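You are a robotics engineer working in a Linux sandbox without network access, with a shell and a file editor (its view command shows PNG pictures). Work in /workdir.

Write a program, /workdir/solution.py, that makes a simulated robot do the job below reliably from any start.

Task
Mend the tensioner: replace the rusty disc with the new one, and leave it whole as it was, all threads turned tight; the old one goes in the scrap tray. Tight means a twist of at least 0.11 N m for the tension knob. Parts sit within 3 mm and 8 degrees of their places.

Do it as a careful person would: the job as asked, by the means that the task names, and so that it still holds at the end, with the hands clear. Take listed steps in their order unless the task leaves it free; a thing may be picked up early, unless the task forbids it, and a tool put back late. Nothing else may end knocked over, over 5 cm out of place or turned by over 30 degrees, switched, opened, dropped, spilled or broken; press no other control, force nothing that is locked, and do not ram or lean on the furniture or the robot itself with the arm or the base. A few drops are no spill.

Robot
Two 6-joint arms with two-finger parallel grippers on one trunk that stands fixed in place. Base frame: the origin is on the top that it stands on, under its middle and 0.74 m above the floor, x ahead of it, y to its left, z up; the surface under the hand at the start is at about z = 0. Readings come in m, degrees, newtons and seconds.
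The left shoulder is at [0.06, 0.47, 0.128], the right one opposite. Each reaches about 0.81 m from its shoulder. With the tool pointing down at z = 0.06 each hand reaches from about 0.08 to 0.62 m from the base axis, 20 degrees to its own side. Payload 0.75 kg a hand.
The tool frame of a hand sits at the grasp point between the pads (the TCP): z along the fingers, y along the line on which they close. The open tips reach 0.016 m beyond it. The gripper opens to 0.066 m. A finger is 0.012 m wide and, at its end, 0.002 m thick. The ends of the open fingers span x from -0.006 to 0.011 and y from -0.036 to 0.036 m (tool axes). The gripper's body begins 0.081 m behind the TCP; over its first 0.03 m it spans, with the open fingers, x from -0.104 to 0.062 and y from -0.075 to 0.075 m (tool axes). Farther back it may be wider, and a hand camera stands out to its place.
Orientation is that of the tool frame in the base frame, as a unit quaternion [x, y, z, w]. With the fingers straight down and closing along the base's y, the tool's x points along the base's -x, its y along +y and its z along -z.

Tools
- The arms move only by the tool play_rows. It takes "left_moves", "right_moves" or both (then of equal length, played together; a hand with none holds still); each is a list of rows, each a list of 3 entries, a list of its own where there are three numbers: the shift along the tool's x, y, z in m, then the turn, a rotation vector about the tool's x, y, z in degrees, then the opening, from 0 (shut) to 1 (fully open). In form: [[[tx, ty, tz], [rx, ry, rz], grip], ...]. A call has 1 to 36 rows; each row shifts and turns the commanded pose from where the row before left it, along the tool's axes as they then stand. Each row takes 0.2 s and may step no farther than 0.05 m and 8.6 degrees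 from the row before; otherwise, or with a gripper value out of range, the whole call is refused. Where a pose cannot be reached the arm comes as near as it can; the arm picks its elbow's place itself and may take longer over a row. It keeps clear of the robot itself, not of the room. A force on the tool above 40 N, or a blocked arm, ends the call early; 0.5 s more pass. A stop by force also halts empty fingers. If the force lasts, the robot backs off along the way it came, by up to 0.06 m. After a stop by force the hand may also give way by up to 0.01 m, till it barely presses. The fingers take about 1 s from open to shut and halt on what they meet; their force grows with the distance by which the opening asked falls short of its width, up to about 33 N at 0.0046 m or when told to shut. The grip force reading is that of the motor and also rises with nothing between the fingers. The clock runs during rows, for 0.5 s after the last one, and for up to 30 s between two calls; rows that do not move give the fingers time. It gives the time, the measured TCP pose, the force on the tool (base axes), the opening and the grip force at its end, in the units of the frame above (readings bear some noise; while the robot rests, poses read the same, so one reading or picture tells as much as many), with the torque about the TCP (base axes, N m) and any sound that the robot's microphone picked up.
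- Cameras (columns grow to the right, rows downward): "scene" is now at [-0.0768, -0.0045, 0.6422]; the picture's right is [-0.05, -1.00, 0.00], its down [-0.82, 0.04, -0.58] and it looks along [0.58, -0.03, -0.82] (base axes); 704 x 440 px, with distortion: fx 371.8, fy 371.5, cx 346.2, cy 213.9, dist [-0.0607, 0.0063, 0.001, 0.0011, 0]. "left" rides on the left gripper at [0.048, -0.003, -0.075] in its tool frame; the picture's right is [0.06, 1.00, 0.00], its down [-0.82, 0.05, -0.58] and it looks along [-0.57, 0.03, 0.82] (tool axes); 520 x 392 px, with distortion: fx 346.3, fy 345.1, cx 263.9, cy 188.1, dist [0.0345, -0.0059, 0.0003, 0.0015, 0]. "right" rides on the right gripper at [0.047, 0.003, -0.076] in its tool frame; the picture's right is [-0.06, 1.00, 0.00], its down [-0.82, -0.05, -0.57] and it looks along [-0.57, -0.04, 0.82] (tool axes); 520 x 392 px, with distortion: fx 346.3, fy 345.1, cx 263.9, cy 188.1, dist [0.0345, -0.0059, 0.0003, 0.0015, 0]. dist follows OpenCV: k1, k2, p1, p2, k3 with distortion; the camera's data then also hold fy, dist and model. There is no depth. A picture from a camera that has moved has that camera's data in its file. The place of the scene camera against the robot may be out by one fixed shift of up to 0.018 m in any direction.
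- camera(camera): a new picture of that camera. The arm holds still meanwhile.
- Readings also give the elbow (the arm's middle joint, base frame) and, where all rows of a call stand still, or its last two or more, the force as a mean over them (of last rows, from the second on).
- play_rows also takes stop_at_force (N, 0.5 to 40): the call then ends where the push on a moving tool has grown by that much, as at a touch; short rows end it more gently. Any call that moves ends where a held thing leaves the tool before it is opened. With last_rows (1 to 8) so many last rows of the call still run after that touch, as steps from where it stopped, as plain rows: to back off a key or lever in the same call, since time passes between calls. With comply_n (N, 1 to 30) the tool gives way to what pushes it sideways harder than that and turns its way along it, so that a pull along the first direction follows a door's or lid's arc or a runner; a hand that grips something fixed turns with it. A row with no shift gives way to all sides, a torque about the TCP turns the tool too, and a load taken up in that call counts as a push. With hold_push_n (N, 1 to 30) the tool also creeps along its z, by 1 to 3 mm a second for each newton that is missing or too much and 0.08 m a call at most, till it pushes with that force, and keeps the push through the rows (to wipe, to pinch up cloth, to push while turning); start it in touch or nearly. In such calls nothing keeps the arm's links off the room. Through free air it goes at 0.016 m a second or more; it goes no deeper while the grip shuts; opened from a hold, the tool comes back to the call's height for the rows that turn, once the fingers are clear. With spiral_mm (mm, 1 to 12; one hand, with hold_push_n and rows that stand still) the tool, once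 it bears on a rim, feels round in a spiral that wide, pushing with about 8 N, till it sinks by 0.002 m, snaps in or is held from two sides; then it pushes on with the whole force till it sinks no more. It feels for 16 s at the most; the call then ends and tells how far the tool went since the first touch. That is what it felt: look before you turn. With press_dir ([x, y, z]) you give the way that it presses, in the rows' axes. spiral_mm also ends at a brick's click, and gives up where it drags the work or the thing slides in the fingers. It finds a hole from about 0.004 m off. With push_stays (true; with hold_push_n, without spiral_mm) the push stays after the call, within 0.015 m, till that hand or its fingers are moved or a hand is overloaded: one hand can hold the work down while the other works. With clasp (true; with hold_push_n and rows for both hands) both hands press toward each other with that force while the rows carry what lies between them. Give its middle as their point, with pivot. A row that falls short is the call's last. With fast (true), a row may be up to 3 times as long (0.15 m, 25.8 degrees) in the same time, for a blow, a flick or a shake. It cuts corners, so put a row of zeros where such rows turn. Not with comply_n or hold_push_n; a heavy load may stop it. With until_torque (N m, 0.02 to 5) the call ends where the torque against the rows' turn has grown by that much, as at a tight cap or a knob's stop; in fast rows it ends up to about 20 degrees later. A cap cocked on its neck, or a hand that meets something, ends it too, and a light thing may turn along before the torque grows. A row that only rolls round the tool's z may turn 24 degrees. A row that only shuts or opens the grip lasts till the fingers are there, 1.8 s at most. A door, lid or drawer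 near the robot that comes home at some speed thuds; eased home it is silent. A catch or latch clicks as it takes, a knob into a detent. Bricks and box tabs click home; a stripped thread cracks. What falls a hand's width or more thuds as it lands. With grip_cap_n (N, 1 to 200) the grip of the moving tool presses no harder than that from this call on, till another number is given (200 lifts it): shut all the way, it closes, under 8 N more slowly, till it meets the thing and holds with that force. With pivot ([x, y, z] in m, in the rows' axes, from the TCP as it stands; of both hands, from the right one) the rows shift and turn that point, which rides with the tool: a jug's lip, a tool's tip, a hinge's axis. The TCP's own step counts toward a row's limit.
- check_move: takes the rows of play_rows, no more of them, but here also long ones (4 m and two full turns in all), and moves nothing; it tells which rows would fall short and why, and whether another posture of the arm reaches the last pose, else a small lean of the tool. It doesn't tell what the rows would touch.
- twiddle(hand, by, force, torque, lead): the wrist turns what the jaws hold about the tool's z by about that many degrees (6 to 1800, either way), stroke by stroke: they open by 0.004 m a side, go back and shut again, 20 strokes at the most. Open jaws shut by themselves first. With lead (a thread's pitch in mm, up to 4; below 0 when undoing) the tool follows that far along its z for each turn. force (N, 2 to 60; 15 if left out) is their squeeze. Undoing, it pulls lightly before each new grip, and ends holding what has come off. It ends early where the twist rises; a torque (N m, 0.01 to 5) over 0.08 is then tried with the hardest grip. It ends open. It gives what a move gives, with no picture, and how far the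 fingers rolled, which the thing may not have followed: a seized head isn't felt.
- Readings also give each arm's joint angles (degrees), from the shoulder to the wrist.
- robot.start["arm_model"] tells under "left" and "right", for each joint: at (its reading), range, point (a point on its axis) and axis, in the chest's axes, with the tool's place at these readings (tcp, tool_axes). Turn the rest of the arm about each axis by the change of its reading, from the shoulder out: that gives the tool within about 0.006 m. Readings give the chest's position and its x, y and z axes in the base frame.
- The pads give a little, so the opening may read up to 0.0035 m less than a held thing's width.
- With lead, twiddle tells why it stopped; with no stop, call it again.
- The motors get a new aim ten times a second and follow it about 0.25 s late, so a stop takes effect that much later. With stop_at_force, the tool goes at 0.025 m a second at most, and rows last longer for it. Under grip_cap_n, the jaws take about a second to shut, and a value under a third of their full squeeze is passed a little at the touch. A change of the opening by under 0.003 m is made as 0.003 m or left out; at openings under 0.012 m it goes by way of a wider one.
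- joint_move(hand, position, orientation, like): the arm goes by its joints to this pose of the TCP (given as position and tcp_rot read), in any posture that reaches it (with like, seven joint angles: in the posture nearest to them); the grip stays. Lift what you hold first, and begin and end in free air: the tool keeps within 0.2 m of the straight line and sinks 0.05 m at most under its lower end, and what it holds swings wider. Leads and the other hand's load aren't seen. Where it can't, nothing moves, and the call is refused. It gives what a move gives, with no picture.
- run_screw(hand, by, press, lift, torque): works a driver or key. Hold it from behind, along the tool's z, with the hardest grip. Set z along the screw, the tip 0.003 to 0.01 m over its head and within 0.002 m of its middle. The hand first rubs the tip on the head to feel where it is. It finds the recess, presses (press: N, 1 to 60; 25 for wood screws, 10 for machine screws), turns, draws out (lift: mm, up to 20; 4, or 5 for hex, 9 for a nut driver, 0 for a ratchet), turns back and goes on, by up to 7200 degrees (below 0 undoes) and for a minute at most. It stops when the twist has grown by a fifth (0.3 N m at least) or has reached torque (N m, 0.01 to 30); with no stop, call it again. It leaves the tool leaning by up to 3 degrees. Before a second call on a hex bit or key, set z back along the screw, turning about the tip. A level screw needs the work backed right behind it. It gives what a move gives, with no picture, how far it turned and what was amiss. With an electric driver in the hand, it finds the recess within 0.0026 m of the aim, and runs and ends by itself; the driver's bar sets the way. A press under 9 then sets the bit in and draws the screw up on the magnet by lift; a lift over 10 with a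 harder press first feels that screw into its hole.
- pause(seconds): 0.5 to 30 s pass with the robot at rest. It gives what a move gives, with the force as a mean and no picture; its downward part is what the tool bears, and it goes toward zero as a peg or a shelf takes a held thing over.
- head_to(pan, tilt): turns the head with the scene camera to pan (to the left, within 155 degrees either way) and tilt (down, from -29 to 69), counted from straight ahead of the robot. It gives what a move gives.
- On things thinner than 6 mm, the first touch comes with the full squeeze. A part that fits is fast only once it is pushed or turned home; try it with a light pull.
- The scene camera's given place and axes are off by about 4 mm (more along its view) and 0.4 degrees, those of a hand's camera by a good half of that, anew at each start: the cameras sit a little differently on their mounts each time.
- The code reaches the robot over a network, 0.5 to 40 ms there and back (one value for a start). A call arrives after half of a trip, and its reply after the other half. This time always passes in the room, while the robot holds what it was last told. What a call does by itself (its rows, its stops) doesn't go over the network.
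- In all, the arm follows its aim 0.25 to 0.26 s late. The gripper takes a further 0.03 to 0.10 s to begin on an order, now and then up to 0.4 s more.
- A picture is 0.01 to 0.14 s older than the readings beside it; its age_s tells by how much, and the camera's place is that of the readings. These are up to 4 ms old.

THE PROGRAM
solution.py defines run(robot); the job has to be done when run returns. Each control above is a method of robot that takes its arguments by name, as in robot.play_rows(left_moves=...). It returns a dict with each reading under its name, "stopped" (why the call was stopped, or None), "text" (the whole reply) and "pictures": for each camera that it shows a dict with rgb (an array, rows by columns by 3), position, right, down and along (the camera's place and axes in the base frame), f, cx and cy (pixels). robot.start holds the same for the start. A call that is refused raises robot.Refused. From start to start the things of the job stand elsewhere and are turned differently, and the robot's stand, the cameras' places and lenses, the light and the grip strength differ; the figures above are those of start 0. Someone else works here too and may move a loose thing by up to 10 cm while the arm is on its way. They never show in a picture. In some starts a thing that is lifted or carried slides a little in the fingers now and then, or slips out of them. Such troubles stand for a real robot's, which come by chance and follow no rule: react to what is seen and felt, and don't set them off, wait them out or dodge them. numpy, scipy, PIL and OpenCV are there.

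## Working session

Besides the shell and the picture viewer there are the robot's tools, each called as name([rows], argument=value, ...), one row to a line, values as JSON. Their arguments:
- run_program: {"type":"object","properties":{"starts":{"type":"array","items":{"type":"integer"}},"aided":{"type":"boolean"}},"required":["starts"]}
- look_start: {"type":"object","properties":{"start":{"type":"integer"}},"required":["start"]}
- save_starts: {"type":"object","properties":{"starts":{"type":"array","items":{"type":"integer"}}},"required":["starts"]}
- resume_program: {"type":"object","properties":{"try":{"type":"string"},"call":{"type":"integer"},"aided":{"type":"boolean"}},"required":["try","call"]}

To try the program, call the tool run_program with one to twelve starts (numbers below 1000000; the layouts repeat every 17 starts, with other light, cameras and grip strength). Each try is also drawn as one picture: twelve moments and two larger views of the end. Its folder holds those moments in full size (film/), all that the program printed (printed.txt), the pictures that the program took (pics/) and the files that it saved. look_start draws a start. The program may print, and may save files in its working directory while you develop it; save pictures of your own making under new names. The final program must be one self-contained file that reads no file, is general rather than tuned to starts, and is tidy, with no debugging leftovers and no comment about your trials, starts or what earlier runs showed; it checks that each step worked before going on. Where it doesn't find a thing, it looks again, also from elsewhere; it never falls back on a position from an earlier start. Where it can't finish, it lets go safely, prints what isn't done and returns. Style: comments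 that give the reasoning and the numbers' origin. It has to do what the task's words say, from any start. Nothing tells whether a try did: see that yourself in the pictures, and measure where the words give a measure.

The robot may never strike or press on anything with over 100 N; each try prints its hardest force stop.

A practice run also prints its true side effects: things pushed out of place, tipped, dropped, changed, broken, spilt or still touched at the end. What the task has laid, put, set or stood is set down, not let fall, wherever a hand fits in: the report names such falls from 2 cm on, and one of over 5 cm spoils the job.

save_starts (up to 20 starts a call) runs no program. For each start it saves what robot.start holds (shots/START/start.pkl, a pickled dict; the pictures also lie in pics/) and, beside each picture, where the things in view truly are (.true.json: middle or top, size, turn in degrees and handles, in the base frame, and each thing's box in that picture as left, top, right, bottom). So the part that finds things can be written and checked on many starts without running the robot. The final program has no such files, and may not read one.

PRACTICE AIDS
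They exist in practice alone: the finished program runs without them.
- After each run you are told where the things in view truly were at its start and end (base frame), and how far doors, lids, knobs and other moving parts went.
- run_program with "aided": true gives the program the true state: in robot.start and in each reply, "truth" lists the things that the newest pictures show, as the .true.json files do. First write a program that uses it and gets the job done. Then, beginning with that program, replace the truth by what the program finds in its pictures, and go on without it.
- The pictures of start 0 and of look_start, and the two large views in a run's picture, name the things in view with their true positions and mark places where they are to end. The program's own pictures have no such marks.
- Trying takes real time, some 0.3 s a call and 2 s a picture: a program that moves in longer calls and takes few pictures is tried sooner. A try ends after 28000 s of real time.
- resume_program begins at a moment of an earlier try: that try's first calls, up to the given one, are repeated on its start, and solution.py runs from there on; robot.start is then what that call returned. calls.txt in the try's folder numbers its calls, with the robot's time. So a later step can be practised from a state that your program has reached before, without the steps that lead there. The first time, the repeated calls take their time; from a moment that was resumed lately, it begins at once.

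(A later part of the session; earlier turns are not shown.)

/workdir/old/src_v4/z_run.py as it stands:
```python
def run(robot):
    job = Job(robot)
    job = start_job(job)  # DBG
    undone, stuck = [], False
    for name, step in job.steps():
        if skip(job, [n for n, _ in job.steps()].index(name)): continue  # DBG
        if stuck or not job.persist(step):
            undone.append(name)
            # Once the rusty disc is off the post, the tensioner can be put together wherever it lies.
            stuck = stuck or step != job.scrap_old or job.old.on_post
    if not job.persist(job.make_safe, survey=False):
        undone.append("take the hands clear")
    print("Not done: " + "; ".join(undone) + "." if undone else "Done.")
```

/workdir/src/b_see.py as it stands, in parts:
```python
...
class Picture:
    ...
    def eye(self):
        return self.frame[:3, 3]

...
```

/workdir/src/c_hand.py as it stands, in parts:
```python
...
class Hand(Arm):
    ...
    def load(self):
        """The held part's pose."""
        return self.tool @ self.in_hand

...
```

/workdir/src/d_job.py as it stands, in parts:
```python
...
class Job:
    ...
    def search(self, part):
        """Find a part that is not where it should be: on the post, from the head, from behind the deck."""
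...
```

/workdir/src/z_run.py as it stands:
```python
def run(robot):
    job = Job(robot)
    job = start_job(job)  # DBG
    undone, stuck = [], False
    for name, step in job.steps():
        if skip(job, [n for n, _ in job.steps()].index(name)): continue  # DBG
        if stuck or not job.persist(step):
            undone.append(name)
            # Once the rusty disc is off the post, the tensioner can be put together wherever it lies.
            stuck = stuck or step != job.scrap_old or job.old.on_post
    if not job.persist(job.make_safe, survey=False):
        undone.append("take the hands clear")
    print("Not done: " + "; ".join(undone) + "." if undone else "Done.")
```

```bash
cd /workdir && cat src/b_see.py src/b_table.py
```

```text
# ---------------------------------------------------------------------------
# Seeing: outlines of known shapes are fitted to colour edges.
# ---------------------------------------------------------------------------
def is_colour(rgb, names):
    """Which RGB values have one of the named colours; 'not x' negates."""
    flat = np.ascontiguousarray(rgb.reshape(-1, 1, 3) / 255, np.float32)
    hue, sat, val = np.moveaxis(cv2.cvtColor(flat, cv2.COLOR_RGB2HSV).reshape(rgb.shape), -1, 0)
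    hit = np.zeros(hue.shape, bool)
    for name in names.replace("not ", "").split():
        if name == "black":
            hit |= (val < 0.27) & (sat * val < 0.05)
            continue
        (h0, h1), (s0, s1), (v0, v1) = COLOURS[name]
        hit |= ((hue - h0) % 360 <= h1 - h0) & (sat >= s0) & (sat <= s1) & (val >= v0) & (val <= v1)
    return ~hit if names.startswith("not ") else hit


def white_balance(rgb):
    """Channel gains that make the bright, nearly grey pixels grey."""
    rgb = rgb.reshape(-1, 3).astype(np.float32)
    top = rgb.max(1)
    grey = rgb[(top >= np.percentile(top, 75)) & (top < 250) & (top - rgb.min(1) < 0.3 * top)]
    white = np.median(grey, 0) if len(grey) > 200 else np.ones(3, np.float32)
    return white.mean() / white


class Picture:
    """A picture with its lens and the camera's pose (right, down, along)."""

    def __init__(self, data, frame, gains):
        self.rgb = data["rgb"].astype(np.float32) * gains
        self.frame = frame
        self.lens = np.array([[data["f"], 0, data["cx"]], [0, data["fy"], data["cy"]], [0, 0, 1]])
        self.dist = np.array(data["dist"], float)
        self.hidden = np.zeros(self.rgb.shape[:2], np.uint8)

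    @property
    def eye(self):
        return self.frame[:3, 3]

    def project(self, points):
        local = apply(inv(self.frame), points)
        # Clipped, because the lens polynomial folds back far outside the view.
        x, y = np.moveaxis(np.clip(local[..., :2] / np.maximum(local[..., 2:], 1e-3), -1.6, 1.6), -1, 0)
        k1, k2, p1, p2, k3 = self.dist
        r2 = x * x + y * y
        scale = 1 + r2 * (k1 + r2 * (k2 + r2 * k3))
        bent = np.stack([x * scale + 2 * p1 * x * y + p2 * (r2 + 2 * x * x),
                         y * scale + 2 * p2 * x * y + p1 * (r2 + 2 * y * y)], -1)
        return bent * np.diag(self.lens)[:2] + self.lens[:2, 2]

    def on_plane(self, pixel, height):
        flat = cv2.undistortPoints(np.array([[pixel]], float), self.lens, self.dist).ravel()
        ray = self.frame[:3, :3] @ np.append(flat, 1)
        return self.eye + ray * (height - self.eye[2]) / ray[2]

    def sample(self, pixels, image=None):
        pixels = pixels.astype(np.float32)
        return cv2.remap(self.rgb if image is None else image, pixels[..., 0], pixels[..., 1], cv2.INTER_LINEAR)

    def shows(self, pixels):
        """Which pixels lie inside the picture and are not behind the hand."""
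        rows, cols = self.hidden.shape
        u, v = np.moveaxis(np.rint(pixels).astype(int), -1, 0)
        inside = (u > 2) & (u < cols - 3) & (v > 2) & (v < rows - 3)
        return inside & (self.hidden[np.clip(v, 0, rows - 1), np.clip(u, 0, cols - 1)] == 0)

    def share(self, points, colour):
        """The share of the points in view that show a colour; nan if hardly any are in view."""
        pixels = self.project(points)
        seen = self.shows(pixels)
        return is_colour(self.sample(pixels[None])[0], colour)[seen].mean() if seen.sum() > 3 else np.nan

    def cover(self, points, image=None, margin=2):
        """Paint the convex outline of some points into a mask (default: hidden)."""
        image = self.hidden if image is None else image
        hull = cv2.convexHull(np.rint(self.project(points)).astype(np.int32))
        cv2.fillConvexPoly(image, hull, 1)
        cv2.polylines(image, [hull], True, 1, 2 * margin + 1)
        return image

    def blobs(self, colour, height, radius):
        """Middles, on a level plane, of the patches about as big as a ball of that radius."""
        mask = (is_colour(self.rgb, colour) & (self.hidden == 0)).astype(np.uint8)
        mask = cv2.morphologyEx(mask, cv2.MORPH_OPEN, np.ones((3, 3), np.uint8))
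        _, _, stats, middles = cv2.connectedComponentsWithStats(mask)
        found = []
        for area, pixel in zip(stats[1:, cv2.CC_STAT_AREA], middles[1:]):
            point = self.on_plane(pixel, height)
            depth = (point - self.eye) @ self.frame[:3, 2]
            share = area / (np.pi * (radius * self.lens[0, 0] / depth) ** 2)
            if depth > 0 and 0.3 < share < 2.5:
                found.append((abs(np.log(share)), point))
        return [point for _, point in sorted(found, key=lambda item: item[0])[:4]]

    def edges(self, pixels, normals, inside, outside, reach):
        """Offsets along the normals to the edge between two colours, and which were found."""
        steps = np.arange(-reach - 4, reach + 4.01, 0.5)
        line = pixels[:, None] + normals[:, None] * steps[:, None]
        sideways = (normals[:, ::-1] * [1, -1])[:, None]
        profile = sum(self.sample(line + k * sideways) for k in (-1, 0, 1)) / 3
        mid = np.arange(8, len(steps) - 8)
        before, after = (sum(profile[:, mid + side * k] for k in (3, 4, 5)) / 3 for side in (-1, 1))
        score = np.linalg.norm(profile[:, mid + 1] - profile[:, mid - 1], axis=-1)
        score *= is_colour(before, inside) * is_colour(after, outside) * self.shows(line[:, mid])
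        score *= np.exp(-0.5 * (steps[mid] / reach) ** 2)
        best, row = score.argmax(1), np.arange(len(pixels))
        jump = (after - before)[row, best]
        found = (score[row, best] > 3) & (np.linalg.norm(jump, axis=1) > 12)
        # The middle of the colour's slope gives the edge to a fraction of a pixel.
        around = np.arange(-3, 4)
        near = mid[best][:, None] + around
        slope = profile[row[:, None], near + 1] - profile[row[:, None], near - 1]
        weight = np.maximum((slope * jump[:, None]).sum(-1), 0) ** 2
        return steps[mid[best]] + 0.5 * (weight * around).sum(1) / (weight.sum(1) + 1e-6), found


def ring_points(rings, count=16):
    angle = np.linspace(0, 2 * np.pi, count, endpoint=False)
    return np.array([(r * np.cos(a), r * np.sin(a), z) for r, z in rings for a in angle])


def round_outline(rings, eye, count=48):
    """Silhouette points and normals of a convex round body, seen from eye."""
    radii, heights = rings.T
    sight = unit(heights.mean() * UP - eye)
    across = unit(np.cross(sight, [0.3, 1, 0]))
    angle = np.linspace(0, 2 * np.pi, count, endpoint=False)[:, None]
    normals = np.cos(angle) * across + np.sin(angle) * np.cross(sight, across)
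    for _ in range(4):
        flat = np.linalg.norm(normals[:, :2], axis=1, keepdims=True) + 1e-9
        ring = (normals[:, 2:] * heights + flat * radii).argmax(1)
        points = np.c_[normals[:, :2] / flat * radii[ring, None], heights[ring]]
        ray = unit(points - eye)
        normals = unit(normals - ray * (normals * ray).sum(1, keepdims=True))
    return points, normals


def box_outline(eye):
    """Silhouette of the deck's rounded box, without its foot, which lies in shadow."""
    core, middle = DECK_HALF - DECK_EDGE, DECK_HALF[2] * UP
    points, normals = [], []
    for axis, count in enumerate((24, 72, 6)):
        others = [(axis + 1) % 3, (axis + 2) % 3]
        for signs in itertools.product((-1, 1), repeat=2):
            spine = np.zeros((count, 3))
            spine[:, axis] = np.linspace(-1, 1, count + 2)[1:-1]
            spine[:, others] = signs
            spine = spine * core + middle
            sight = spine[0] - eye
            sight[axis] = 0
            sine = min(DECK_EDGE / np.linalg.norm(sight), 1)
            normal = np.cross(unit(sight), np.eye(3)[axis])
            normal = normal * np.sign(normal[others] @ signs) * np.sqrt(1 - sine ** 2) - unit(sight) * sine
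            if (normal[others] * signs > 0).all():
                edge = spine + DECK_EDGE * normal
                edge = edge[edge[:, 2] > 7 * MM]
                points.append(edge)
                normals.append(np.tile(normal, (len(edge), 1)))
    return np.concatenate(points), np.concatenate(normals)


def knob_seats(post=None, height=None):
    """Colour and place of each knob; that of one post is at another height, or off."""
    heights = [height if k == post else KNOB_SEAT for k in range(len(POST_Y))]
    return [(colour, np.array([0, y, z])) for colour, y, z in zip(KNOB_COLOURS, POST_Y, heights) if z]


def deck_shape(knobs):
    """The deck as a shape: a function from the eye to (points, normals, inside, outside)."""
    def shape(eye):
        yield *box_outline(eye), "white", "mat red"
        for colour, seat in knobs:
            points, normals = round_outline(KNOB, eye - seat)
            yield points + seat, normals, colour, "mat white"
    return shape


def round_shape(rings, inside, outside):
    return lambda eye: [(*round_outline(rings, eye), inside, outside)]


def deck_hull():
    box = np.array(list(itertools.product((-1, 1), (-1, 1), (0, 2)))) * DECK_HALF
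    stack = ring_points([(16 * MM, 2 * DECK_HALF[2]), (16 * MM, KNOB_SEAT + KNOB[-1, 1])])
    return [box] + [stack + [0, y, 0] for y in POST_Y]


def fit(picture, shape, guess, slack, reach):
    """Move a shape from its guessed pose onto the picture's edges.

    slack says how far the guess may be out: x, y, z (m) and three turns (rad),
    in the shape's axes. reach is the first search distance in pixels. Returns
    the pose, the number of outline points that lie on an edge, and their share
    of those in view.
    """
    frame, moved = guess, np.zeros(6)
    stiffness = 1 / np.maximum(slack, 1e-7) ** 2
    reaches = [reach * 0.7 ** k for k in range(9) if reach * 0.7 ** k > 2] + [2, 2]
    for reach in reaches:
        rows, misses, in_view = [np.zeros((0, 6))], [np.zeros(0)], 0
        for points, normals, inside, outside in shape(apply(inv(frame), picture.eye)):
            pixels = picture.project(apply(frame, points))
            seen = picture.shows(pixels)
            if not seen.any():
                continue
            points, normals, pixels = points[seen], normals[seen], pixels[seen]
            across = unit((normals @ frame[:3, :3].T @ picture.frame[:3, :3])[:, :2])
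            scale = ((picture.project(apply(frame, points + 1e-5 * normals)) - pixels) * across).sum(1) / 1e-5
            miss, found = picture.edges(pixels, across, inside, outside, reach)
            rows.append((np.c_[normals, np.cross(points, normals)] * scale[:, None])[found])
            misses.append(miss[found])
            in_view += len(points)
        rows, misses = np.concatenate(rows), np.concatenate(misses)
        step = np.zeros(6)
        for _ in range(3):                        # reweighted, so that stray edges drop out
            weighted = rows.T / (1 + ((misses - rows @ step) / (reach / 3)) ** 2)
            step = np.linalg.solve(weighted @ rows + np.diag(stiffness), weighted @ misses - stiffness * moved)
        moved += step
        frame = frame @ pose(step[:3], turn(*step[3:]))
    good = int((np.abs(misses - rows @ step) < 1).sum())
    return frame, good, good / max(in_view, 1)


def search_deck(picture, without=None, yaw=None):
    """The deck's pose from any two of its knobs, or from one and its yaw; None if it is not found."""
    height = MAT_TOP + KNOB_SEAT + 10 * MM
    seen = [(post, point) for post, colour in enumerate(KNOB_COLOURS) if post != without
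            for point in picture.blobs(colour, height, KNOB[1, 0])]
    guesses = []
    for (i, a), (j, b) in itertools.combinations_with_replacement(seen, 2):
        if a is b and yaw is not None:
            along = turn(z=yaw)[:, 1]
        elif i != j and abs(np.linalg.norm(a - b) / (POST_Y[i] - POST_Y[j]) - 1) < 0.2:
            along = unit(a - b)
        else:
            continue
        middle = (a + b - along * (POST_Y[i] + POST_Y[j])) / 2
        agree = {k for k, c in seen if np.linalg.norm(c - middle - along * POST_Y[k]) < 15 * MM}
        guesses.append((len(agree), j - i, pose([*middle[:2], MAT_TOP], turn(z=np.arctan2(-along[0], along[1])))))
    # It may lie tilted by some degrees, with an end on something else.
    slack = np.r_[[8 * MM] * 3, [5 * DEG] * 3]
    reach = 10 * MM * picture.lens[0, 0] / (picture.eye[2] - height)
    fits = [fit(picture, deck_shape(knob_seats(without)), guess, slack, reach)
            for _, _, guess in sorted(guesses, key=lambda item: item[:2], reverse=True)[:4]]
    fits = [found for found in fits if found[1] > 70 and found[2] > 0.3]
    return max(fits, key=lambda found: found[1])[0] if fits else None


def finger_lines(width):
    """Straight edges of the fingers that the hand camera sees, in the tool frame.

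    Each is (start, direction, length, outward side); fitted to hand pictures
    at several openings.
    """
    for side in (-1, 1):
        y = side * (width / 2 - 0.1 * MM)
        front, back = np.array([8.28 * MM, y, TIP]), np.array([-1.65 * MM, y, TIP])
        yield front, np.array([-1.0, 0, 0]), 10 * MM, [0, -side, 1]
        yield front + [0, side * 1.85 * MM, 0], np.array([0.2, side * 0.4416, -1]), 30 * MM, [1, 0, 1]
        yield back, np.array([-0.362, side * 0.102, -1]), 45 * MM, [0, -side, 0]


def finger_shape(width):
    def shape(eye):
        for start, direction, length, outward in finger_lines(width):
            points = start + direction * length * np.linspace(0.12, 0.88, 16)[:, None]
            normal = unit(np.cross(direction, start - eye))
            yield points, np.tile(normal * np.sign(normal @ outward), (16, 1)), "black", "not black"
    return shape


def hide_fingers(picture, tool, width):
    lines = list(finger_lines(width))
    for side, (_, upper, lower) in zip((-1, 1), (lines[:3], lines[3:])):
        corners = [upper[0], lower[0], upper[0] + upper[1] * 45 * MM, lower[0] + lower[1] * 85 * MM]
        picture.cover(apply(tool, corners), margin=3)
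        # Behind the tips the fingers widen and fill the picture's lower corners.
        base = [upper[0] + upper[1] * 30 * MM, lower[0] + lower[1] * 85 * MM]
        picture.cover(apply(tool, base + [corner + [0, side * 0.08, 0] for corner in base]), margin=3)


def rust_shares(picture, deck):
    """For each post, how much of its upper disc's face is rusty, on the side toward the camera."""
    shares = []
    for y in POST_Y:
        face = apply(deck, ring_points([(12 * MM, 2.5 * MM), (13.5 * MM, 3.2 * MM)], 32) + [0, y, DISC_SEAT])
        middle = face.mean(0)
        face = face[unit(face - middle)[:, :2] @ unit((picture.eye - middle)[:2]) > 0.3]
        shares.append(picture.share(face, "rust"))
    return np.nan_to_num(shares)


def front_light(picture, frame, rings):
    """Brightness along some rings, on the quarter that faces the camera."""
    points = ring_points(np.array(rings) * MM, 48)
    front = unit(points[:, :2]) @ unit(apply(inv(frame), picture.eye)[:2]) > 0.6
    return picture.sample(picture.project(apply(frame, points[front]))[None])[0].sum(-1) + 1


def spring_seen(picture, seat):
    """Whether bright coils stand over a cup's dark wall: 2 to 3 times as bright, against 0.8 without."""
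    coils = front_light(picture, seat, [(6.3, height) for height in (17, 19, 21, 23)])
    dbg("  spring", coils.mean() / front_light(picture, seat, [(9.2, 8), (9.2, 10)]).mean())  # DBG
    return coils.mean() > 1.4 * front_light(picture, seat, [(9.2, 8), (9.2, 10)]).mean()


def lower_disc_seen(picture, seat):
    """Whether the polished rim under a seat mirrors lights and darks; the bare deck is evenly shaded."""
    inside, outside = (front_light(picture, seat, [(radius, -3)]) for radius in (13.5, 17.5))
    dbg("  lower disc", np.log(inside / outside).std())  # DBG
    return np.log(inside / outside).std() > 0.15           # about 0.3 with the disc, under 0.1 without


# ---------------------------------------------------------------------------
# Maps of the table, on a grid that spans what the arms can reach.
# ---------------------------------------------------------------------------
CELL = 2 * MM
GRID = np.stack(np.meshgrid(np.arange(0.05, 0.56, CELL), np.arange(-0.5, 0.42, CELL), 0, indexing="ij"), -1)[:, :, 0]


def look_up(chart, points):
    index = np.rint((points[..., :2] - GRID[0, 0, :2]) / CELL).astype(int)
    return chart[tuple(np.moveaxis(np.clip(index, 0, np.array(chart.shape) - 1), -1, 0))]


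def from_above(picture, colour, height):
    """Where a level plane shows a colour, and where it is in view at all."""
    pixels = picture.project(GRID + height * UP)
    seen = picture.shows(pixels)
    smooth = cv2.GaussianBlur(picture.sample(pixels), (3, 3), 0)          # against the camera's grain
    return is_colour(smooth, colour) & seen, seen


def depth_inside(mask):
    return cv2.distanceTransform(mask.astype(np.uint8), cv2.DIST_L2, 5) * CELL


def outline(mask):
    """The convex outline of the big patches, filled."""
    filled = np.zeros(mask.shape, np.uint8)
    patches, _ = cv2.findContours(mask.astype(np.uint8), cv2.RETR_EXTERNAL, cv2.CHAIN_APPROX_SIMPLE)
    if patches:
        biggest = max(map(cv2.contourArea, patches))
        big = [patch for patch in patches if cv2.contourArea(patch) >= 0.2 * biggest]
        cv2.fillConvexPoly(filled, cv2.convexHull(np.concatenate(big)), 1)
    return filled > 0


def round_spots(picture, colour, radius, height, area):
    """Places in an area where a round patch of that colour and size stands alone, best first."""
    hit, seen = from_above(picture, colour, height)
    span = int(1.8 * radius / CELL)
    away = np.hypot(*np.mgrid[-span:span + 1, -span:span + 1]) * CELL / radius
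    shares = []
    for kernel in (away < 0.85, (away > 1.3) & (away < 1.8)):
        kernel = np.float32(kernel / kernel.sum())
        in_view = cv2.filter2D(np.float32(seen), -1, kernel)
        shares.append(np.where(in_view > 0.35, cv2.filter2D(np.float32(hit), -1, kernel) / (in_view + 1e-6), np.nan))
    score = np.nan_to_num(shares[0] - shares[1]) * area
    spots = []
    while score.max() > 0.45 and len(spots) < 3:
        spots.append(GRID.reshape(-1, 3)[score.argmax()] + height * UP)
        dbg("      spot", spots[-1], score.max())  # DBG
        score[np.linalg.norm(GRID[..., :2] - spots[-1][:2], axis=-1) < 2 * radius] = 0
    return spots


def hand_points(width):
    """Points on the fingers and under the gripper's camera, rail and housing (tool frame)."""
    fingers = [(x, side * y, TIP - back)
               for back in np.arange(0, 0.097, 0.008) for side in (-1, 1)
               for x in (8.3 * MM + 0.2 * back, 3.3 * MM, -1.7 * MM - 0.362 * back)
               for y in (width / 2, width / 2 + 2 * MM + 0.44 * back)]
    camera = itertools.product((0.03, 0.047, 0.065), (-0.018, 0, 0.018), (-0.066,))
    rail = itertools.product(np.linspace(-0.04, 0.04, 6), np.linspace(-0.075, 0.075, 11), (-0.081,))
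    housing = itertools.product(np.linspace(-0.11, -0.05, 5), np.linspace(-0.03, 0.03, 5), (-0.081,))
    return np.array([*fingers, *camera, *rail, *housing])


def box_distance(deck, points):
    """How far points are from the deck's body."""
    local = apply(inv(deck), points) - DECK_HALF[2] * UP
    return np.linalg.norm(np.maximum(np.abs(local) - DECK_HALF, 0), axis=-1)


def stack_distance(deck, points):
    """How far points are from the stacks on the deck's posts."""
    local = apply(inv(deck), points)
    beside = np.hypot(local[..., 0], np.abs(local[..., 1:2] - POST_Y).min(-1)) - DISC[1, 0]
    above = local[..., 2] - KNOB_SEAT - KNOB[-1, 1]
    return np.hypot(np.maximum(beside, 0), np.maximum(above, 0))


def deck_distance(deck, points):
    return np.minimum(box_distance(deck, points), stack_distance(deck, points))


def grounded(deck):
    """A deck's pose with its lowest rounded corner on the mat; level, unless it is clearly tilted."""
    if tilt(deck) < 1.8 * DEG:
        deck = upright(deck)
    middles = deck_hull()[0] - DECK_EDGE * np.sign(deck_hull()[0] - DECK_HALF[2] * UP)
    return raised(deck, MAT_TOP + DECK_EDGE - apply(deck, middles)[:, 2].min())
```

```bash
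cd /workdir && cat dev/tail.py dev/final.py dev/ed.py; sed -n '1,400p' runs/021_start502/dbg.txt | grep -n "probe knob" 
```

```text
import pickle, time as _time, copy, zlib, base64, io, traceback
np.set_printoptions(precision=2, suppress=True, linewidth=200)
LOG=[]
_F=open('dbg.txt','w')
def dbg(*a): print(len(LOG)-1,*[(x.round(4).tolist() if isinstance(x,np.ndarray) and 0<np.abs(x).max()<0.6 and x.size==3 and a[0].strip() in('survey','park','fetch','tray') else round(float(x),4) if isinstance(x,float) else x) for x in a],file=_F,flush=True)
class Rec:
    def __init__(s, robot): s.r=robot; s.start=robot.start; s.Refused=robot.Refused; LOG.append(('start',{},robot.start))
    def __getattr__(s, name):
        f=getattr(s.r,name)
        def g(**k):
            r=f(**k); LOG.append((name,k,r))
            if r.get('stopped') or 'reach,' in r['text'] or 'heard' in r['text'] or 'fall short' in r['text']: dbg('!!',name,r.get('time'),[l[:150] for l in r['text'].split('\n') if 'reach,' in l or 'heard' in l or 'stopped' in l or 'fall short' in l])
            return r
        return g
_run=run
def run(robot):
    t=_time.time()
    try: _run(Rec(robot))
    except Exception: traceback.print_exc(file=_F); _F.flush(); raise
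    finally:
        pickle.dump(LOG,open('log.pkl','wb')); print('calls',len(LOG),'real',round(_time.time()-t))
class _P(pickle.Pickler):
    def persistent_id(s,o):
        if isinstance(o,Rec): return 'robot'
        if isinstance(o,type) and o in (Job,Hand,Part): return o.__name__
        if isinstance(o,dict) and 'text' in o and 'pictures' in o: return 'reply'
def state(job):
    f=io.BytesIO(); _P(f).dump(job); return f.getvalue()
def restore(s,robot):
    u=pickle.Unpickler(io.BytesIO(s)); 
    class U(pickle.Unpickler):
        def persistent_load(s,k): return robot if k=='robot' else robot.start if k=='reply' else globals()[k]
    return U(io.BytesIO(s)).load()
JOB=[None]
def keep(hand,data):
    job=JOB[0]
    LOG[-1][2]['kept']=dict(side=hand.side,tool=hand.tool,mount=hand.mount,gains=hand.gains,width=hand.width,deck=job.deck,post=job.post,held=hand.held and hand.held.name,in_hand=copy.copy(hand.in_hand),places={p.name:p.place for p in job.parts},knob_height=job.knob_height)
RESUME=None
def start_job(job):
    JOB[0]=restore(zlib.decompress(base64.b64decode(RESUME[1])),job.robot) if RESUME else job; return JOB[0]
def skip(job,number):
    if RESUME and number<RESUME[0]: return True
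    dbg('=== step',number,max(h.reply['time'] for h in job.hands)); open(f'state{number}.z','wb').write(zlib.compress(state(job))); return False

import glob
parts=[''.join(l for l in open(f) if not l.rstrip().endswith('# DBG')).strip('\n') for f in sorted(glob.glob('/workdir/src/[a-z]_*.py'))]
open('/workdir/solution.py','w').write('\n\n\n'.join(parts)+'\n')
def sub(p,old,new,n=1):
    s=open(p).read(); assert s.count(old)>=1,(p,old); assert n!=1 or s.count(old)==1,(p,old,s.count(old)); open(p,'w').write(s.replace(old,new))
def between(p,a,b,new):
    s=open(p).read(); i=s.index(a); j=s.index(b,i); open(p,'w').write(s[:i]+new+s[j:])
A,B,T,C,H,D,Z=['/workdir/src/'+n for n in ('a_head.py','b_see.py','b_table.py','c_arm.py','c_hand.py','d_job.py','z_run.py')]
364:344   probe knob 3.8119
```

```bash
cd /workdir && sed -n '355,430p' runs/021_start502/dbg.txt; sed -n '343,352p' runs/021_start502/calls.txt | cut -c1-260
```

```text
338        move r 15 [-3.15  4.22  4.31] F [-1.9 -1.4 -1.8] 
339   deck [0.16 0.08 0.06] [-0.    0.   -0.74] 37 0.35 [nan 1.  0.9]
339   in hand [-0.97 -0.04 18.24] [-1.2  -0.04 18.58] 18 0.5
340        move r 5 [-3.12  0.11  1.51] F [ 1.5  1.4 -0.1] 
341        move r 4 [-2.62  0.41  2.01] F [ 0.6  0.4 -0.1] 
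342        move r 4 [-0.52  0.01  1.71] F [1.7 2.8 0.6] 
343        move r 4 [-1.32  0.41  0.91] F [1.6 3.2 0.3] 
344 !! play_rows 508.2 ["stopped in row 10 (right hand): the force on the tool changed by as much as was asked; the commanded pose now lies on the row's line, as far along as "]
344        move r 15 [ 0.28  0.61 -4.19] F [ 1.2  0.9 -0.7] *
344   probe knob 3.8119
346        move r 4 [ 4.48 -4.85 -0.02] F [ -4.4 -11.1   3.3] 
348        move r 4 [-0.82 -6.55  0.58] F [ 0.3 -1.6  1.1] 
349        move r 4 [ 0.38 -5.05  2.08] F [-0.6 -1.6 -0.8] 
350        move r 4 [ 0.98 -4.05  2.98] F [ 0.2 -1.  -0.8] 
351        move r 4 [ 1.48 -1.95  3.38] F [ 0.  -0.9 -1.1] 
352        move r 4 [ 1.98 -1.95  2.68] F [-0.2 -0.6 -1.7] 
353        move r 4 [-0.22 -1.25  1.98] F [ 0.1  0.2 -0.1] 
354   grip knob 523.0 [-1.72 -0.25  2.28] w 0.0255 F [ 2.2 -1.5  0.5]
356 !! play_rows 525.4 ['stopped in row 5 (right hand): the torque grew by the amount asked; the commanded pose is now the measured one']
356   torque stop -83.9078 [-0.06 -0.01 -0.03]
358     twist -83.0473 [-0.35  0.3  -0.03] [-4.1 -8.3  7. ] 0.0249
359     twist -80.299 [-0.39  0.34 -0.1 ] [-3.4 -7.   6.9] 0.0249
360     twist -78.3648 [-0.29  0.1  -0.06] [-3.  -7.7  8.9] 0.0249
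361 !! play_rows 532.7 ['stopped in row 8 (right hand): the torque grew by the amount asked; the commanded pose is now the measured one']
361   torque stop 72.4256 [-0.12  0.1   0.02]
363     twist 73.021 [-0.32  0.29  0.11] [-4.8 -7.6 10.5] 0.0249
364     twist 75.4538 [-0.34  0.18  0.08] [-2.3 -7.9  3.3] 0.0249
365     twist 78.2716 [-0.28  0.13  0.07] [-3.6 -9.6  3.3] 0.0249
366     twist 80.4216 [-0.3   0.12  0.08] [-3.9 -8.8  3.9] 0.0249
367     twist 83.1519 [-0.29  0.17  0.1 ] [-3.4 -7.9  3.4] 0.0249
368     twist 85.6793 [-0.44  0.29  0.16] [-3.6 -9.9  9.3] 0.0249
369     twist 88.0221 [-0.27  0.05  0.04] [-4.  -8.3  3.4] 0.0249
370     twist 90.3604 [-0.37  0.08  0.12] [ -4.5 -11.2   5.2] 0.0249
371     twist 92.6753 [-0.45  0.15  0.12] [ -5.3 -10.5   5.5] 0.0249
372     twist 95.1805 [-0.53  0.33  0.16] [ -7.3 -11.5   9.6] 0.0249
373     twist 97.7744 [-0.45  0.29  0.12] [ -6.6 -11.9   9.5] 0.0249
374     twist 100.1188 [-0.5   0.3   0.11] [ -6.8 -11.9   9.2] 0.0249
375     twist 102.9652 [-0.55  0.34  0.15] [ -6.2 -15.    8.6] 0.0249
376     twist 105.5012 [-0.47  0.3   0.15] [ -6.1 -11.1  10. ] 0.0249
377     twist 108.0354 [-0.35  0.25  0.14] [ -5.8 -12.7   5.3] 0.0249
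378     twist 110.7226 [-0.34  0.24  0.1 ] [ -6.3 -12.4   7.7] 0.0249
379   stroke 552.7 78.0667 [ -7.1 -10.6   1.9] [-0.15  0.31  0.05] 0.0249
382   deck [ 7.91  8.77 -0.02] [0.   0.   1.29] 14 0.12 [nan 1.  0.4]
382 HITCH the tensioner is not where it was
383        move r 6 [-0.3  -2.4   1.28] F [-0.2  0.5  0.4] *
384        move r 13 [-6.8   0.9   3.17] F [-1.5 -0.4 -1. ] 
387        move r 16 [ 6.78 -5.08  0.42] F [0.8 2.  0.6] 
388   skew right [ 0.47 -2.68  2.86] [0.   0.   0.19] [ 0.39 -1.8   0.34] [0. 0. 0. 0.]
389        move r 5 [ 4.96 -2.49 -1.74] F [-1.5 -3.4 -1.6] 
390   skew right [ 0.31 -2.71  2.97] [0.   0.   0.21] [ 0.6  -2.15 -0.01] [0. 0. 0. 0.]
391        move r 5 [-0.61 -2.05  0.04] F [ 0.5  0.8 -0.6] 
392   survey [0.2719, -0.0898, 0.009] [0.   0.   2.32] new [0.1825, -0.2761, 0.0202]
393        move r 5 [0.47 0.11 2.44] F [ 0.9  0.1 -0.5] 
394   deck [ 0.3   1.01 -0.01] [ 0.   -0.   -0.49] 62 0.39 [nan  1.  1.]
394   knob height 78.2155 32
395        move r 6 [-0.62 -0.97  1.54] F [ 1.3  1.8 -0.1] 
397        move r 4 [-0.62  0.33 -1.26] F [ 0.5 -1.7 -0.5] 
398        move r 4 [ 0.78 -0.67  0.64] F [-0.2 -0.4 -1.2] 
399        move r 4 [-0.32  0.53 -0.86] F [-0.7 -0.1 -0.8] 
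400   grip knob 580.5 [-0.92 -0.17 -0.76] w 0.0261 F [-0.6  0.1  0. ]
402   stroke 585.2 77.2821 [1.3 0.  0. ] [0.   0.13 0.02] 0.0255
405   deck [ 0.22 -0.53 -0.04] [ 0.   -0.    0.23] 48 0.38 [nan  1.  1.]
407        move r 4 [-1.1  -0.6  -0.43] F [ 1.3  0.1 -0.7] 
408        move r 4 [ 0.1  -0.7   0.07] F [ 1.   1.  -1.1] 
409   grip knob 594.8 [-0.4  -0.7   0.07] w 0.0261 F [1.7 0.6 0.2]
411   stroke 600.3 76.3488 [0.9 3.6 0.9] [-0.03  0.04  0.  ] 0.0252
414   deck [ 0.24  0.39 -0.02] [ 0.   -0.    0.08] 39 0.33 [nan  1.  1.]
416        move r 4 [ 0.14 -0.01 -0.08] F [-1.2 -0.7 -0.7] 
417   grip knob 608.5 [-0.26 -0.41 -0.08] w 0.0264 F [0.1 1.  0.7]
419   stroke 613.4 75.4155 [ 1.9  3.8 -0.4] [0.03 0.08 0.02] 0.0252
422   deck [ 0.2  -0.53  0.01] [ 0.   -0.   -0.25] 36 0.31 [nan  1.  1.]
424        move r 4 [-0.16  0.56  0.1 ] F [ 0.2 -0.4 -0.8] 
425   grip knob 621.4 [ 0.14 -0.44 -0.  ] w 0.0261 F [ 0.8  1.1 -1.7]
427   stroke 626.8 74.4821 [0.1 2.  0. ] [ 0.01 -0.05 -0.01] 0.0252
430   deck [ 0.26  0.43 -0.02] [ 0.   -0.    0.41] 39 0.35 [nan  1.  1.]
432        move r 4 [ 0.01 -0.2   0.15] F [0.3 0.1 0.3] 
343 505.6 s play_rows
344 508.2 s play_rows
345 509.3 s play_rows
346 510.6 s play_rows
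347 513.1 s play_rows
348 514.4 s play_rows
349 515.7 s play_rows
350 517.0 s play_rows
351 518.4 s play_rows
352 519.7 s play_rows
```

```bash
cd /workdir && cat > /tmp/a.py <<'E'
import pickle, numpy as np
np.set_printoptions(precision=4,suppress=True,linewidth=200)
L=pickle.load(open('runs/021_start502/log.pkl','rb'))
for i in range(342,349):
    n,k,r=L[i]
    print(i,n,{a:b for a,b in k.items() if 'moves' not in a})
    for row in k.get('right_moves',[]): print('    ',np.array(row[0])*1000,np.array(row[1]),row[2])
    print('   ',r['right_position'],r['right_contact_force'],r['right_joint angles'],r['stopped'])
    if r['stopped']: print(r['text'][:900])
E
python /tmp/a.py
```

```text
342 play_rows {}
     [ 1.978   3.6515 -8.3577] [-1.5007 -0.2165 -0.2739] 0.0
     [ 1.3016  0.318  -1.0781] [-0.0493  0.1166 -0.1067] 0.0
     [0 0 0] [0 0 0] 0.0
     [-2.7451 -4.1834  8.5397] [1.5289 0.091  0.3077] 0.0
    [0.2609, -0.1285, 0.1134] [1.7, 2.8, 0.6] [58.4, 11.6, 0.0, 97.3, 2.4, 72.9, 61.7] None
343 play_rows {}
     [-1.4762  1.5573 -8.4951] [-0.869  -1.2682 -0.2949] 0.0
     [ 0.2764  0.0179 -0.8599] [ 0.0272 -0.0454  0.0091] 0.0
     [0 0 0] [0 0 0] 0.0
     [ 1.4571 -1.6765  8.8821] [0.8485 1.2787 0.2877] 0.0
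    [0.2617, -0.1289, 0.1142] [1.6, 3.2, 0.3] [58.5, 11.4, 0.0, 97.3, 2.0, 72.9, 61.8] None
344 play_rows {'stop_at_force': 4}
     [ 0.3009 -1.7059  6.0234] [ 0.6868  0.3582 -0.0332] 0.0
     [0.9195 0.2436 4.3028] [0.3537 0.4876 0.0916] 0.0
     [0.7693 0.4281 0.7032] [-0.1028  0.1833  0.0668] 0.0
     [0.4013 0.2021 0.8995] [-0.0427  0.0846  0.0295] 0.0
     [0.1612 0.0549 1.0456] [-0.0048  0.0227  0.0062] 0.0
     [0.1451 0.043  1.1425] [-0.0055  0.0248  0.0084] 0.0
     [0.1247 0.0304 1.1904] [-0.0059  0.0259  0.0103] 0.0
     [0.1001 0.0171 1.1895] [-0.0061  0.0259  0.0121] 0.0
     [0.0714 0.0032 1.1397] [-0.006   0.0249  0.0137] 0.0
     [ 0.0387 -0.0114  1.0409] [-0.0057  0.0228  0.0151] 0.0
     [ 0.0021 -0.0266  0.8932] [-0.0052  0.0196  0.0163] 0.0
     [-0.2191 -0.15    0.6965] [ 0.0264 -0.0365 -0.0054] 0.0
     [-0.6739 -0.4106  0.4501] [ 0.0976 -0.1596 -0.0567] 0.0
     [-0.9248 -0.1018 -3.4382] [-0.3305 -0.4609 -0.0899] 0.0
     [0 0 0] [0 0 0] 0.0
    [0.2601, -0.1291, 0.1073] [1.2, 0.9, -0.7] [58.4, 11.6, 0.0, 98.5, 2.5, 71.5, 61.6] stopped in row 10 (right hand): the force on the tool changed by as much as was asked; the commanded pose now lies on the row's line, as far along as the tool got
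time: 508.2
left_position: [0.2463, 0.402, 0.2789]
left_tcp_rot: [0.005, 1.0, -0.011, 0.016]
left_contact_force: [0.9, 0.5, -0.4]
left_ft_torque: [-0.01, -0.01, 0.02]
left_grip_width: 0.039
left_finger_force: 0.0
left_joint angles: [19.4, -30.8, 0.0, 108.8, 0.6, 99.9, 19.0]
left_elbow: [-0.037, 0.5042, 0.4161]
right_position: [0.2601, -0.1291, 0.1073]
right_tcp_rot: [0.036, 0.999, -0.002, -0.024]
right_contact_force: [1.2, 0.9, -0.7]
right_ft_torque: [0.17, -0.01, 0.01]
right_grip_width: 0.0261
right_finger_force: 20.2
right_joint angles: [58.4, 11.6, 0.0, 98.5, 2.5, 71.5, 61.6]
right_elbow: [0.1219, -0.3691, 0.4101]
right joints allow a turn about the tool's z of: [110.0, -230.0]
chest position: [-0.0001, -0.0001, 0.1281]
chest axes: [[1.0, 0.0, 0.0], [0.0, 1.0, 0.0], [0.0, 0.0, 1.0]]
head pan, tilt: [17.9, 50.0]
stopped in row 10 (right hand): the force on the tool changed by as much a
345 play_rows {}
     [ 2.7586 12.1365  3.3781] [-0.8963 -1.0194 -4.158 ] 0.0
     [0 0 0] [0 0 0] 0.537878787878788
    [0.2571, -0.1238, 0.1066] [-3.4, -8.4, 1.8] [59.2, 12.2, 0.0, 97.8, 2.4, 71.6, 59.2] None
346 play_rows {}
     [-1.7441 -0.3157 -4.756 ] [-0.1416 -0.9314 -1.3996] 0.537878787878788
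     [-2.268  -2.4331  0.062 ] [ 0.0637 -0.0476  1.6679] 0.537878787878788
     [0 0 0] [0 0 0] 0.537878787878788
     [2.6932 3.2271 5.5819] [ 0.263   0.8835 -0.2573] 0.537878787878788
    [0.2571, -0.1237, 0.1064] [-4.4, -11.1, 3.3] [59.5, 12.4, 0.0, 97.5, 1.8, 71.9, 59.6] None
347 play_rows {}
     [0 0 0] [  0.       0.     -22.7507] 0.537878787878788
     [0 0 0] [  0.       0.     -22.7507] 0.537878787878788
     [0 0 0] [  0.       0.     -22.7507] 0.537878787878788
     [0 0 0] [  0.       0.     -22.7507] 0.537878787878788
     [0 0 0] [  0.       0.     -22.7507] 0.537878787878788
     [0 0 0] [  0.       0.     -22.7507] 0.537878787878788
     [0 0 0] [  0.       0.     -22.7507] 0.537878787878788
     [0 0 0] [  0.       0.     -22.7507] 0.537878787878788
     [0 0 0] [  0.       0.     -22.7507] 0.537878787878788
     [0 0 0] [  0.       0.     -22.7507] 0.537878787878788
    [0.2609, -0.1228, 0.1059] [1.2, -7.9, 1.0] [59.1, 12.7, 0.0, 97.2, 1.7, 71.6, -167.4] None
348 play_rows {}
     [ 0.0245  1.561  -5.4614] [ 0.6957  0.7238 -1.2391] 0.537878787878788
     [-1.887   2.2136 -0.2733] [ 0.2563 -0.0903  0.0093] 0.537878787878788
     [0 0 0] [0 0 0] 0.537878787878788
     [ 1.405  -0.3574  5.6239] [-0.7178 -0.5909 -0.2536] 0.537878787878788
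    [0.2624, -0.122, 0.1058] [0.3, -1.6, 1.1] [58.7, 12.7, 0.0, 97.2, 2.3, 71.2, -170.7] None
```

```bash
cd /workdir && grep -n "!!\|HITCH\|===" runs/021_start502/dbg.txt | cut -c1-330 | head -40
```

```text
1:0 === step 0 0.0
12:9 === step 1 12.1
14:9 === step 2 12.1
56:70 === step 3 112.7
60:72 HITCH the tensioner is not where it was
86:96 === step 4 150.4
135:144 HITCH the tray is not where it was
140:148 !! play_rows 229.9 ['stopped in row 6 (left hand): the held thing left the tool; the commanded pose is now the measured one']
141:148 HITCH the rusty disc slipped
159:165 HITCH the rusty disc is not where it was
196:203 === step 5 305.2
203:207 HITCH the new disc is not where it was
243:245 === step 6 367.3
248:247 HITCH the spring cup is not where it was
281:278 !! play_rows 412.3 ["stopped in row 9 (right hand): the force on the tool changed by as much as was asked; the commanded pose now lies on the row's line, as far along as t"]
291:285 !! play_rows 422.3 ["stopped in row 10 (right hand): the force on the tool changed by as much as was asked; the commanded pose now lies on the row's line, as far along as "]
301:292 !! play_rows 432.4 ["stopped in row 10 (right hand): the force on the tool changed by as much as was asked; the commanded pose now lies on the row's line, as far along as "]
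313:300 === step 7 444.0
316:301 !! play_rows 447.0 ["right hand out of reach, approached as far as the arm can: row 12 (row 12: the arm would meet the robot's body; short by 0.006 m and 3.0 degrees)"]
317:301 HITCH the right arm did not get through
329:311 HITCH the knob is not where it was
362:344 !! play_rows 508.2 ["stopped in row 10 (right hand): the force on the tool changed by as much as was asked; the commanded pose now lies on the row's line, as far along as "]
373:356 !! play_rows 525.4 ['stopped in row 5 (right hand): the torque grew by the amount asked; the commanded pose is now the measured one']
378:361 !! play_rows 532.7 ['stopped in row 8 (right hand): the torque grew by the amount asked; the commanded pose is now the measured one']
398:382 HITCH the tensioner is not where it was
435:442 !! play_rows 653.3 ['stopped in row 27 (right hand): the torque grew by the amount asked; the commanded pose is now the measured one']
```

```bash
cd /workdir && grep -l "out of reach" runs/*/dbg.txt | head -30; cat > /tmp/a.py <<'E'
import pickle, numpy as np, sys, re
from scipy.spatial.transform import Rotation as R
np.set_printoptions(precision=1,suppress=True,linewidth=200)
def P(r,s):
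    f=np.eye(4); f[:3,:3]=R.from_quat(r[s+'_tcp_rot']).as_matrix(); f[:3,3]=r[s+'_position']; return f
def step(c,row):
    d=np.eye(4); d[:3,:3]=R.from_rotvec(np.radians(row[1])).as_matrix(); d[:3,3]=row[0]; return c@d
run=sys.argv[1]; lo,hi=int(sys.argv[2]),int(sys.argv[3])
L=pickle.load(open(f'runs/{run}/log.pkl','rb'))
C={s:P(L[0][2],s) for s in('left','right')}
for i,(n,k,r) in enumerate(L):
    if n!='play_rows': continue
    for s in C:
        rows=k.get(s+'_moves')
        if not rows: continue
        st=r['stopped'] or ''
        if 'measured one' in st: C[s]=P(r,s)
        elif "row's line" in st:
            m=int(re.search(r'row (\d+)',st).group(1))
            for row in rows[:m-1]: C[s]=step(C[s],row)
            d=C[s][:3,:3]@rows[m-1][0]; t=(P(r,s)[:3,3]-C[s][:3,3])@d/(d@d)
            C[s]=step(C[s],[np.array(rows[m-1][0])*t,np.array(rows[m-1][1])*np.clip(t,0,1)])
        else:
            for row in rows: C[s]=step(C[s],row)
        if lo<=i<=hi:
            p=P(r,s); print(i,s,(C[s]-p)[:3,3]*1000,np.degrees(R.from_matrix(C[s][:3,:3]@p[:3,:3].T).as_rotvec()),st[:40],'REACH' if 'out of reach' in r['text'] else '')
E
python /tmp/a.py 021_start502 270 360
```

```text
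runs/011_start13/dbg.txt
runs/011_start4/dbg.txt
runs/011_start6/dbg.txt
runs/012_start0/dbg.txt
runs/012_start1/dbg.txt
runs/014_start6/dbg.txt
runs/019_start309/dbg.txt
runs/021_start502/dbg.txt
runs/021_start504/dbg.txt
270 right [2.5 2.  3.5] [ 0.5 -0.1  0.1]  
271 right [2.  1.8 5.8] [ 0.8 -0.2 -0.2]  
273 right [2.7 1.4 4.1] [ 0.6 -0.4  0.3]  
275 right [1.2 1.7 4.6] [0.9 0.  0.1]  
276 right [1.8 1.  4.3] [ 0.7 -0.1  0.2]  
277 right [1.8 1.2 4.3] [0.7 0.  0.2]  
278 right [ 0.  -0.1  0. ] [-0.1  0.9  0. ] stopped in row 9 (right hand): the force 
279 right [2.4 2.5 3.2] [ 0.9 -0.1  0.1]  
281 right [-0.1  2.1  2.6] [0.9 0.2 0.1]  
282 right [-0.6  1.6  1.8] [0.8 0.2 0.1]  
283 right [0.6 0.7 2. ] [ 0.7  0.1 -0. ]  
284 right [0.9 2.6 1.4] [1.  0.3 0. ]  
285 right [-0.1  1.   0. ] [0.1 0.9 0. ] stopped in row 10 (right hand): the forc 
286 right [-0.2  2.2  4.2] [1.  0.2 0. ]  
288 right [-0.5  1.9  3.9] [ 1.   0.3 -0.1]  
289 right [2.  2.2 3.4] [ 0.8 -0.3  0. ]  
290 right [-1.2  1.3  1.5] [0.7 0.3 0. ]  
291 right [3.  1.3 3.1] [ 0.8 -0.4  0. ]  
292 right [-0.2 -0.8  0. ] [-0.5  0.6  0. ] stopped in row 10 (right hand): the forc 
293 right [-2.6 -0.1 -8.5] [-0.1  1.3 -0.1]  
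294 right [-3.4 -0.4 -8.2] [-0.8  1.5  0.3]  
295 right [-2.5 -1.4 -8.3] [-1.   1.   0.7]  
296 right [-3.6 -1.  -7.1] [-0.7  1.1  0.5]  
297 right [ 0.9 -0.3  3.1] [0.3 0.  0.1]  
298 right [0.7 0.5 3.1] [ 0.6 -0.2  0.1]  
299 right [1.8 2.5 1.9] [ 0.7 -0.   0.2]  
301 right [ -6.    1.5 -39. ] [ 0.1 -0.3 -3.7]  REACH
302 right [-21.9  -0.  -38.6] [-1.1 -1.2 -3.2]  
304 right [ -2.4  -1.6 -41.4] [-0.3 -0.4 -3.3]  
306 right [  0.8  -5.8 -41.6] [-0.6 -0.8 -3.1]  
308 right [ -2.1  -2.9 -40.3] [-0.2 -0.5 -3.3]  
310 right [ -8.1   1.8 -46.6] [-0.  -0.8  0.9]  
312 right [ -9.4   3.3 -45.8] [ 0.1 -0.5  0.3]  
313 right [ -7.2   5.5 -41.8] [-0.5 -1.3  0.8]  
316 right [ -9.9   3.9 -44.1] [ 0.3 -0.8  0.9]  
318 right [ -9.    4.  -45.6] [-0.2 -0.7  0.6]  
320 right [ -9.5   3.9 -42.3] [ 0.4 -0.8  0.8]  
322 right [ -8.1   5.5 -46.8] [-0.8 -0.4  0.5]  
324 right [ -8.1   4.4 -45.8] [ 0.1 -0.9  0.6]  
326 right [ -6.1   4.6 -45.4] [ 0.3 -0.9  0.3]  
328 right [ -7.2   2.8 -46.1] [-0.2 -1.   0.6]  
330 right [ -7.4   3.4 -45.8] [-0.  -0.7  0.5]  
332 right [ -7.1   2.1 -46.1] [-0.2 -0.9  0.7]  
333 right [ -7.9   1.7 -45.8] [-0.2 -0.5  0.6]  
335 right [ -6.7   1.8 -45.7] [-0.1 -0.8  0.6]  
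336 right [ -6.8   4.4 -44.2] [ 0.1 -0.6  0.5]  
338 right [ -7.4   5.  -42.7] [ 0.2 -1.   0.4]  
340 right [ -8.7   2.4 -43.8] [-0.  -1.   0.7]  
341 right [ -9.4   2.9 -42.8] [ 0.1 -0.8  0.8]  
342 right [ -7.8   2.6 -42.3] [-0.  -1.1  0.6]  
343 right [ -8.6   3.  -42.7] [ 0.1 -0.8  0.5]  
344 right [-6.   3.9  0.4] [-0.9  0.2  0.4] stopped in row 10 (right hand): the forc 
345 right [-5.1 10.8 -2.4] [ 0.  -0.9  1.2]  
346 right [-3.6 11.3 -3.1] [ 0.3 -0.6  1.1]  
347 right [-7.4 10.4 -2.6] [ 0.2 -0.4  1.9]  
348 right [-6.7  7.1 -2.5] [-0.3 -0.6  0.7]  
349 right [-5.7  6.3 -0.7] [-0.  -0.4  0.6]  
350 right [-5.   5.9  0.8] [-0.  -0.9  0.9]  
351 right [-4.3  7.1  1.8] [ 0.3 -0.6  0.8]  
352 right [-3.5  6.7  1.8] [ 0.  -1.   0.7]  
353 right [-5.3  7.1  1.6] [ 0.  -1.1  0.9]  
354 right [-6.8  8.1  1.9] [ 0.3 -0.6  0.8]  
355 right [-5.3  8.2 -2.7] [-0.1 -0.8  1.1]  
356 right [0. 0. 0.] [0. 0. 0.] stopped in row 5 (right hand): the torqu 
357 right [1.  4.5 0.1] [ 1.  -1.   0.2]  
358 right [0.9 4.3 0.2] [ 1.  -0.8 -0.6]  
359 right [0.7 4.  0.3] [ 0.9 -0.7 -0.4]  
360 right [0.5 3.7 0.3] [ 0.8 -0.6 -0.9]  
```

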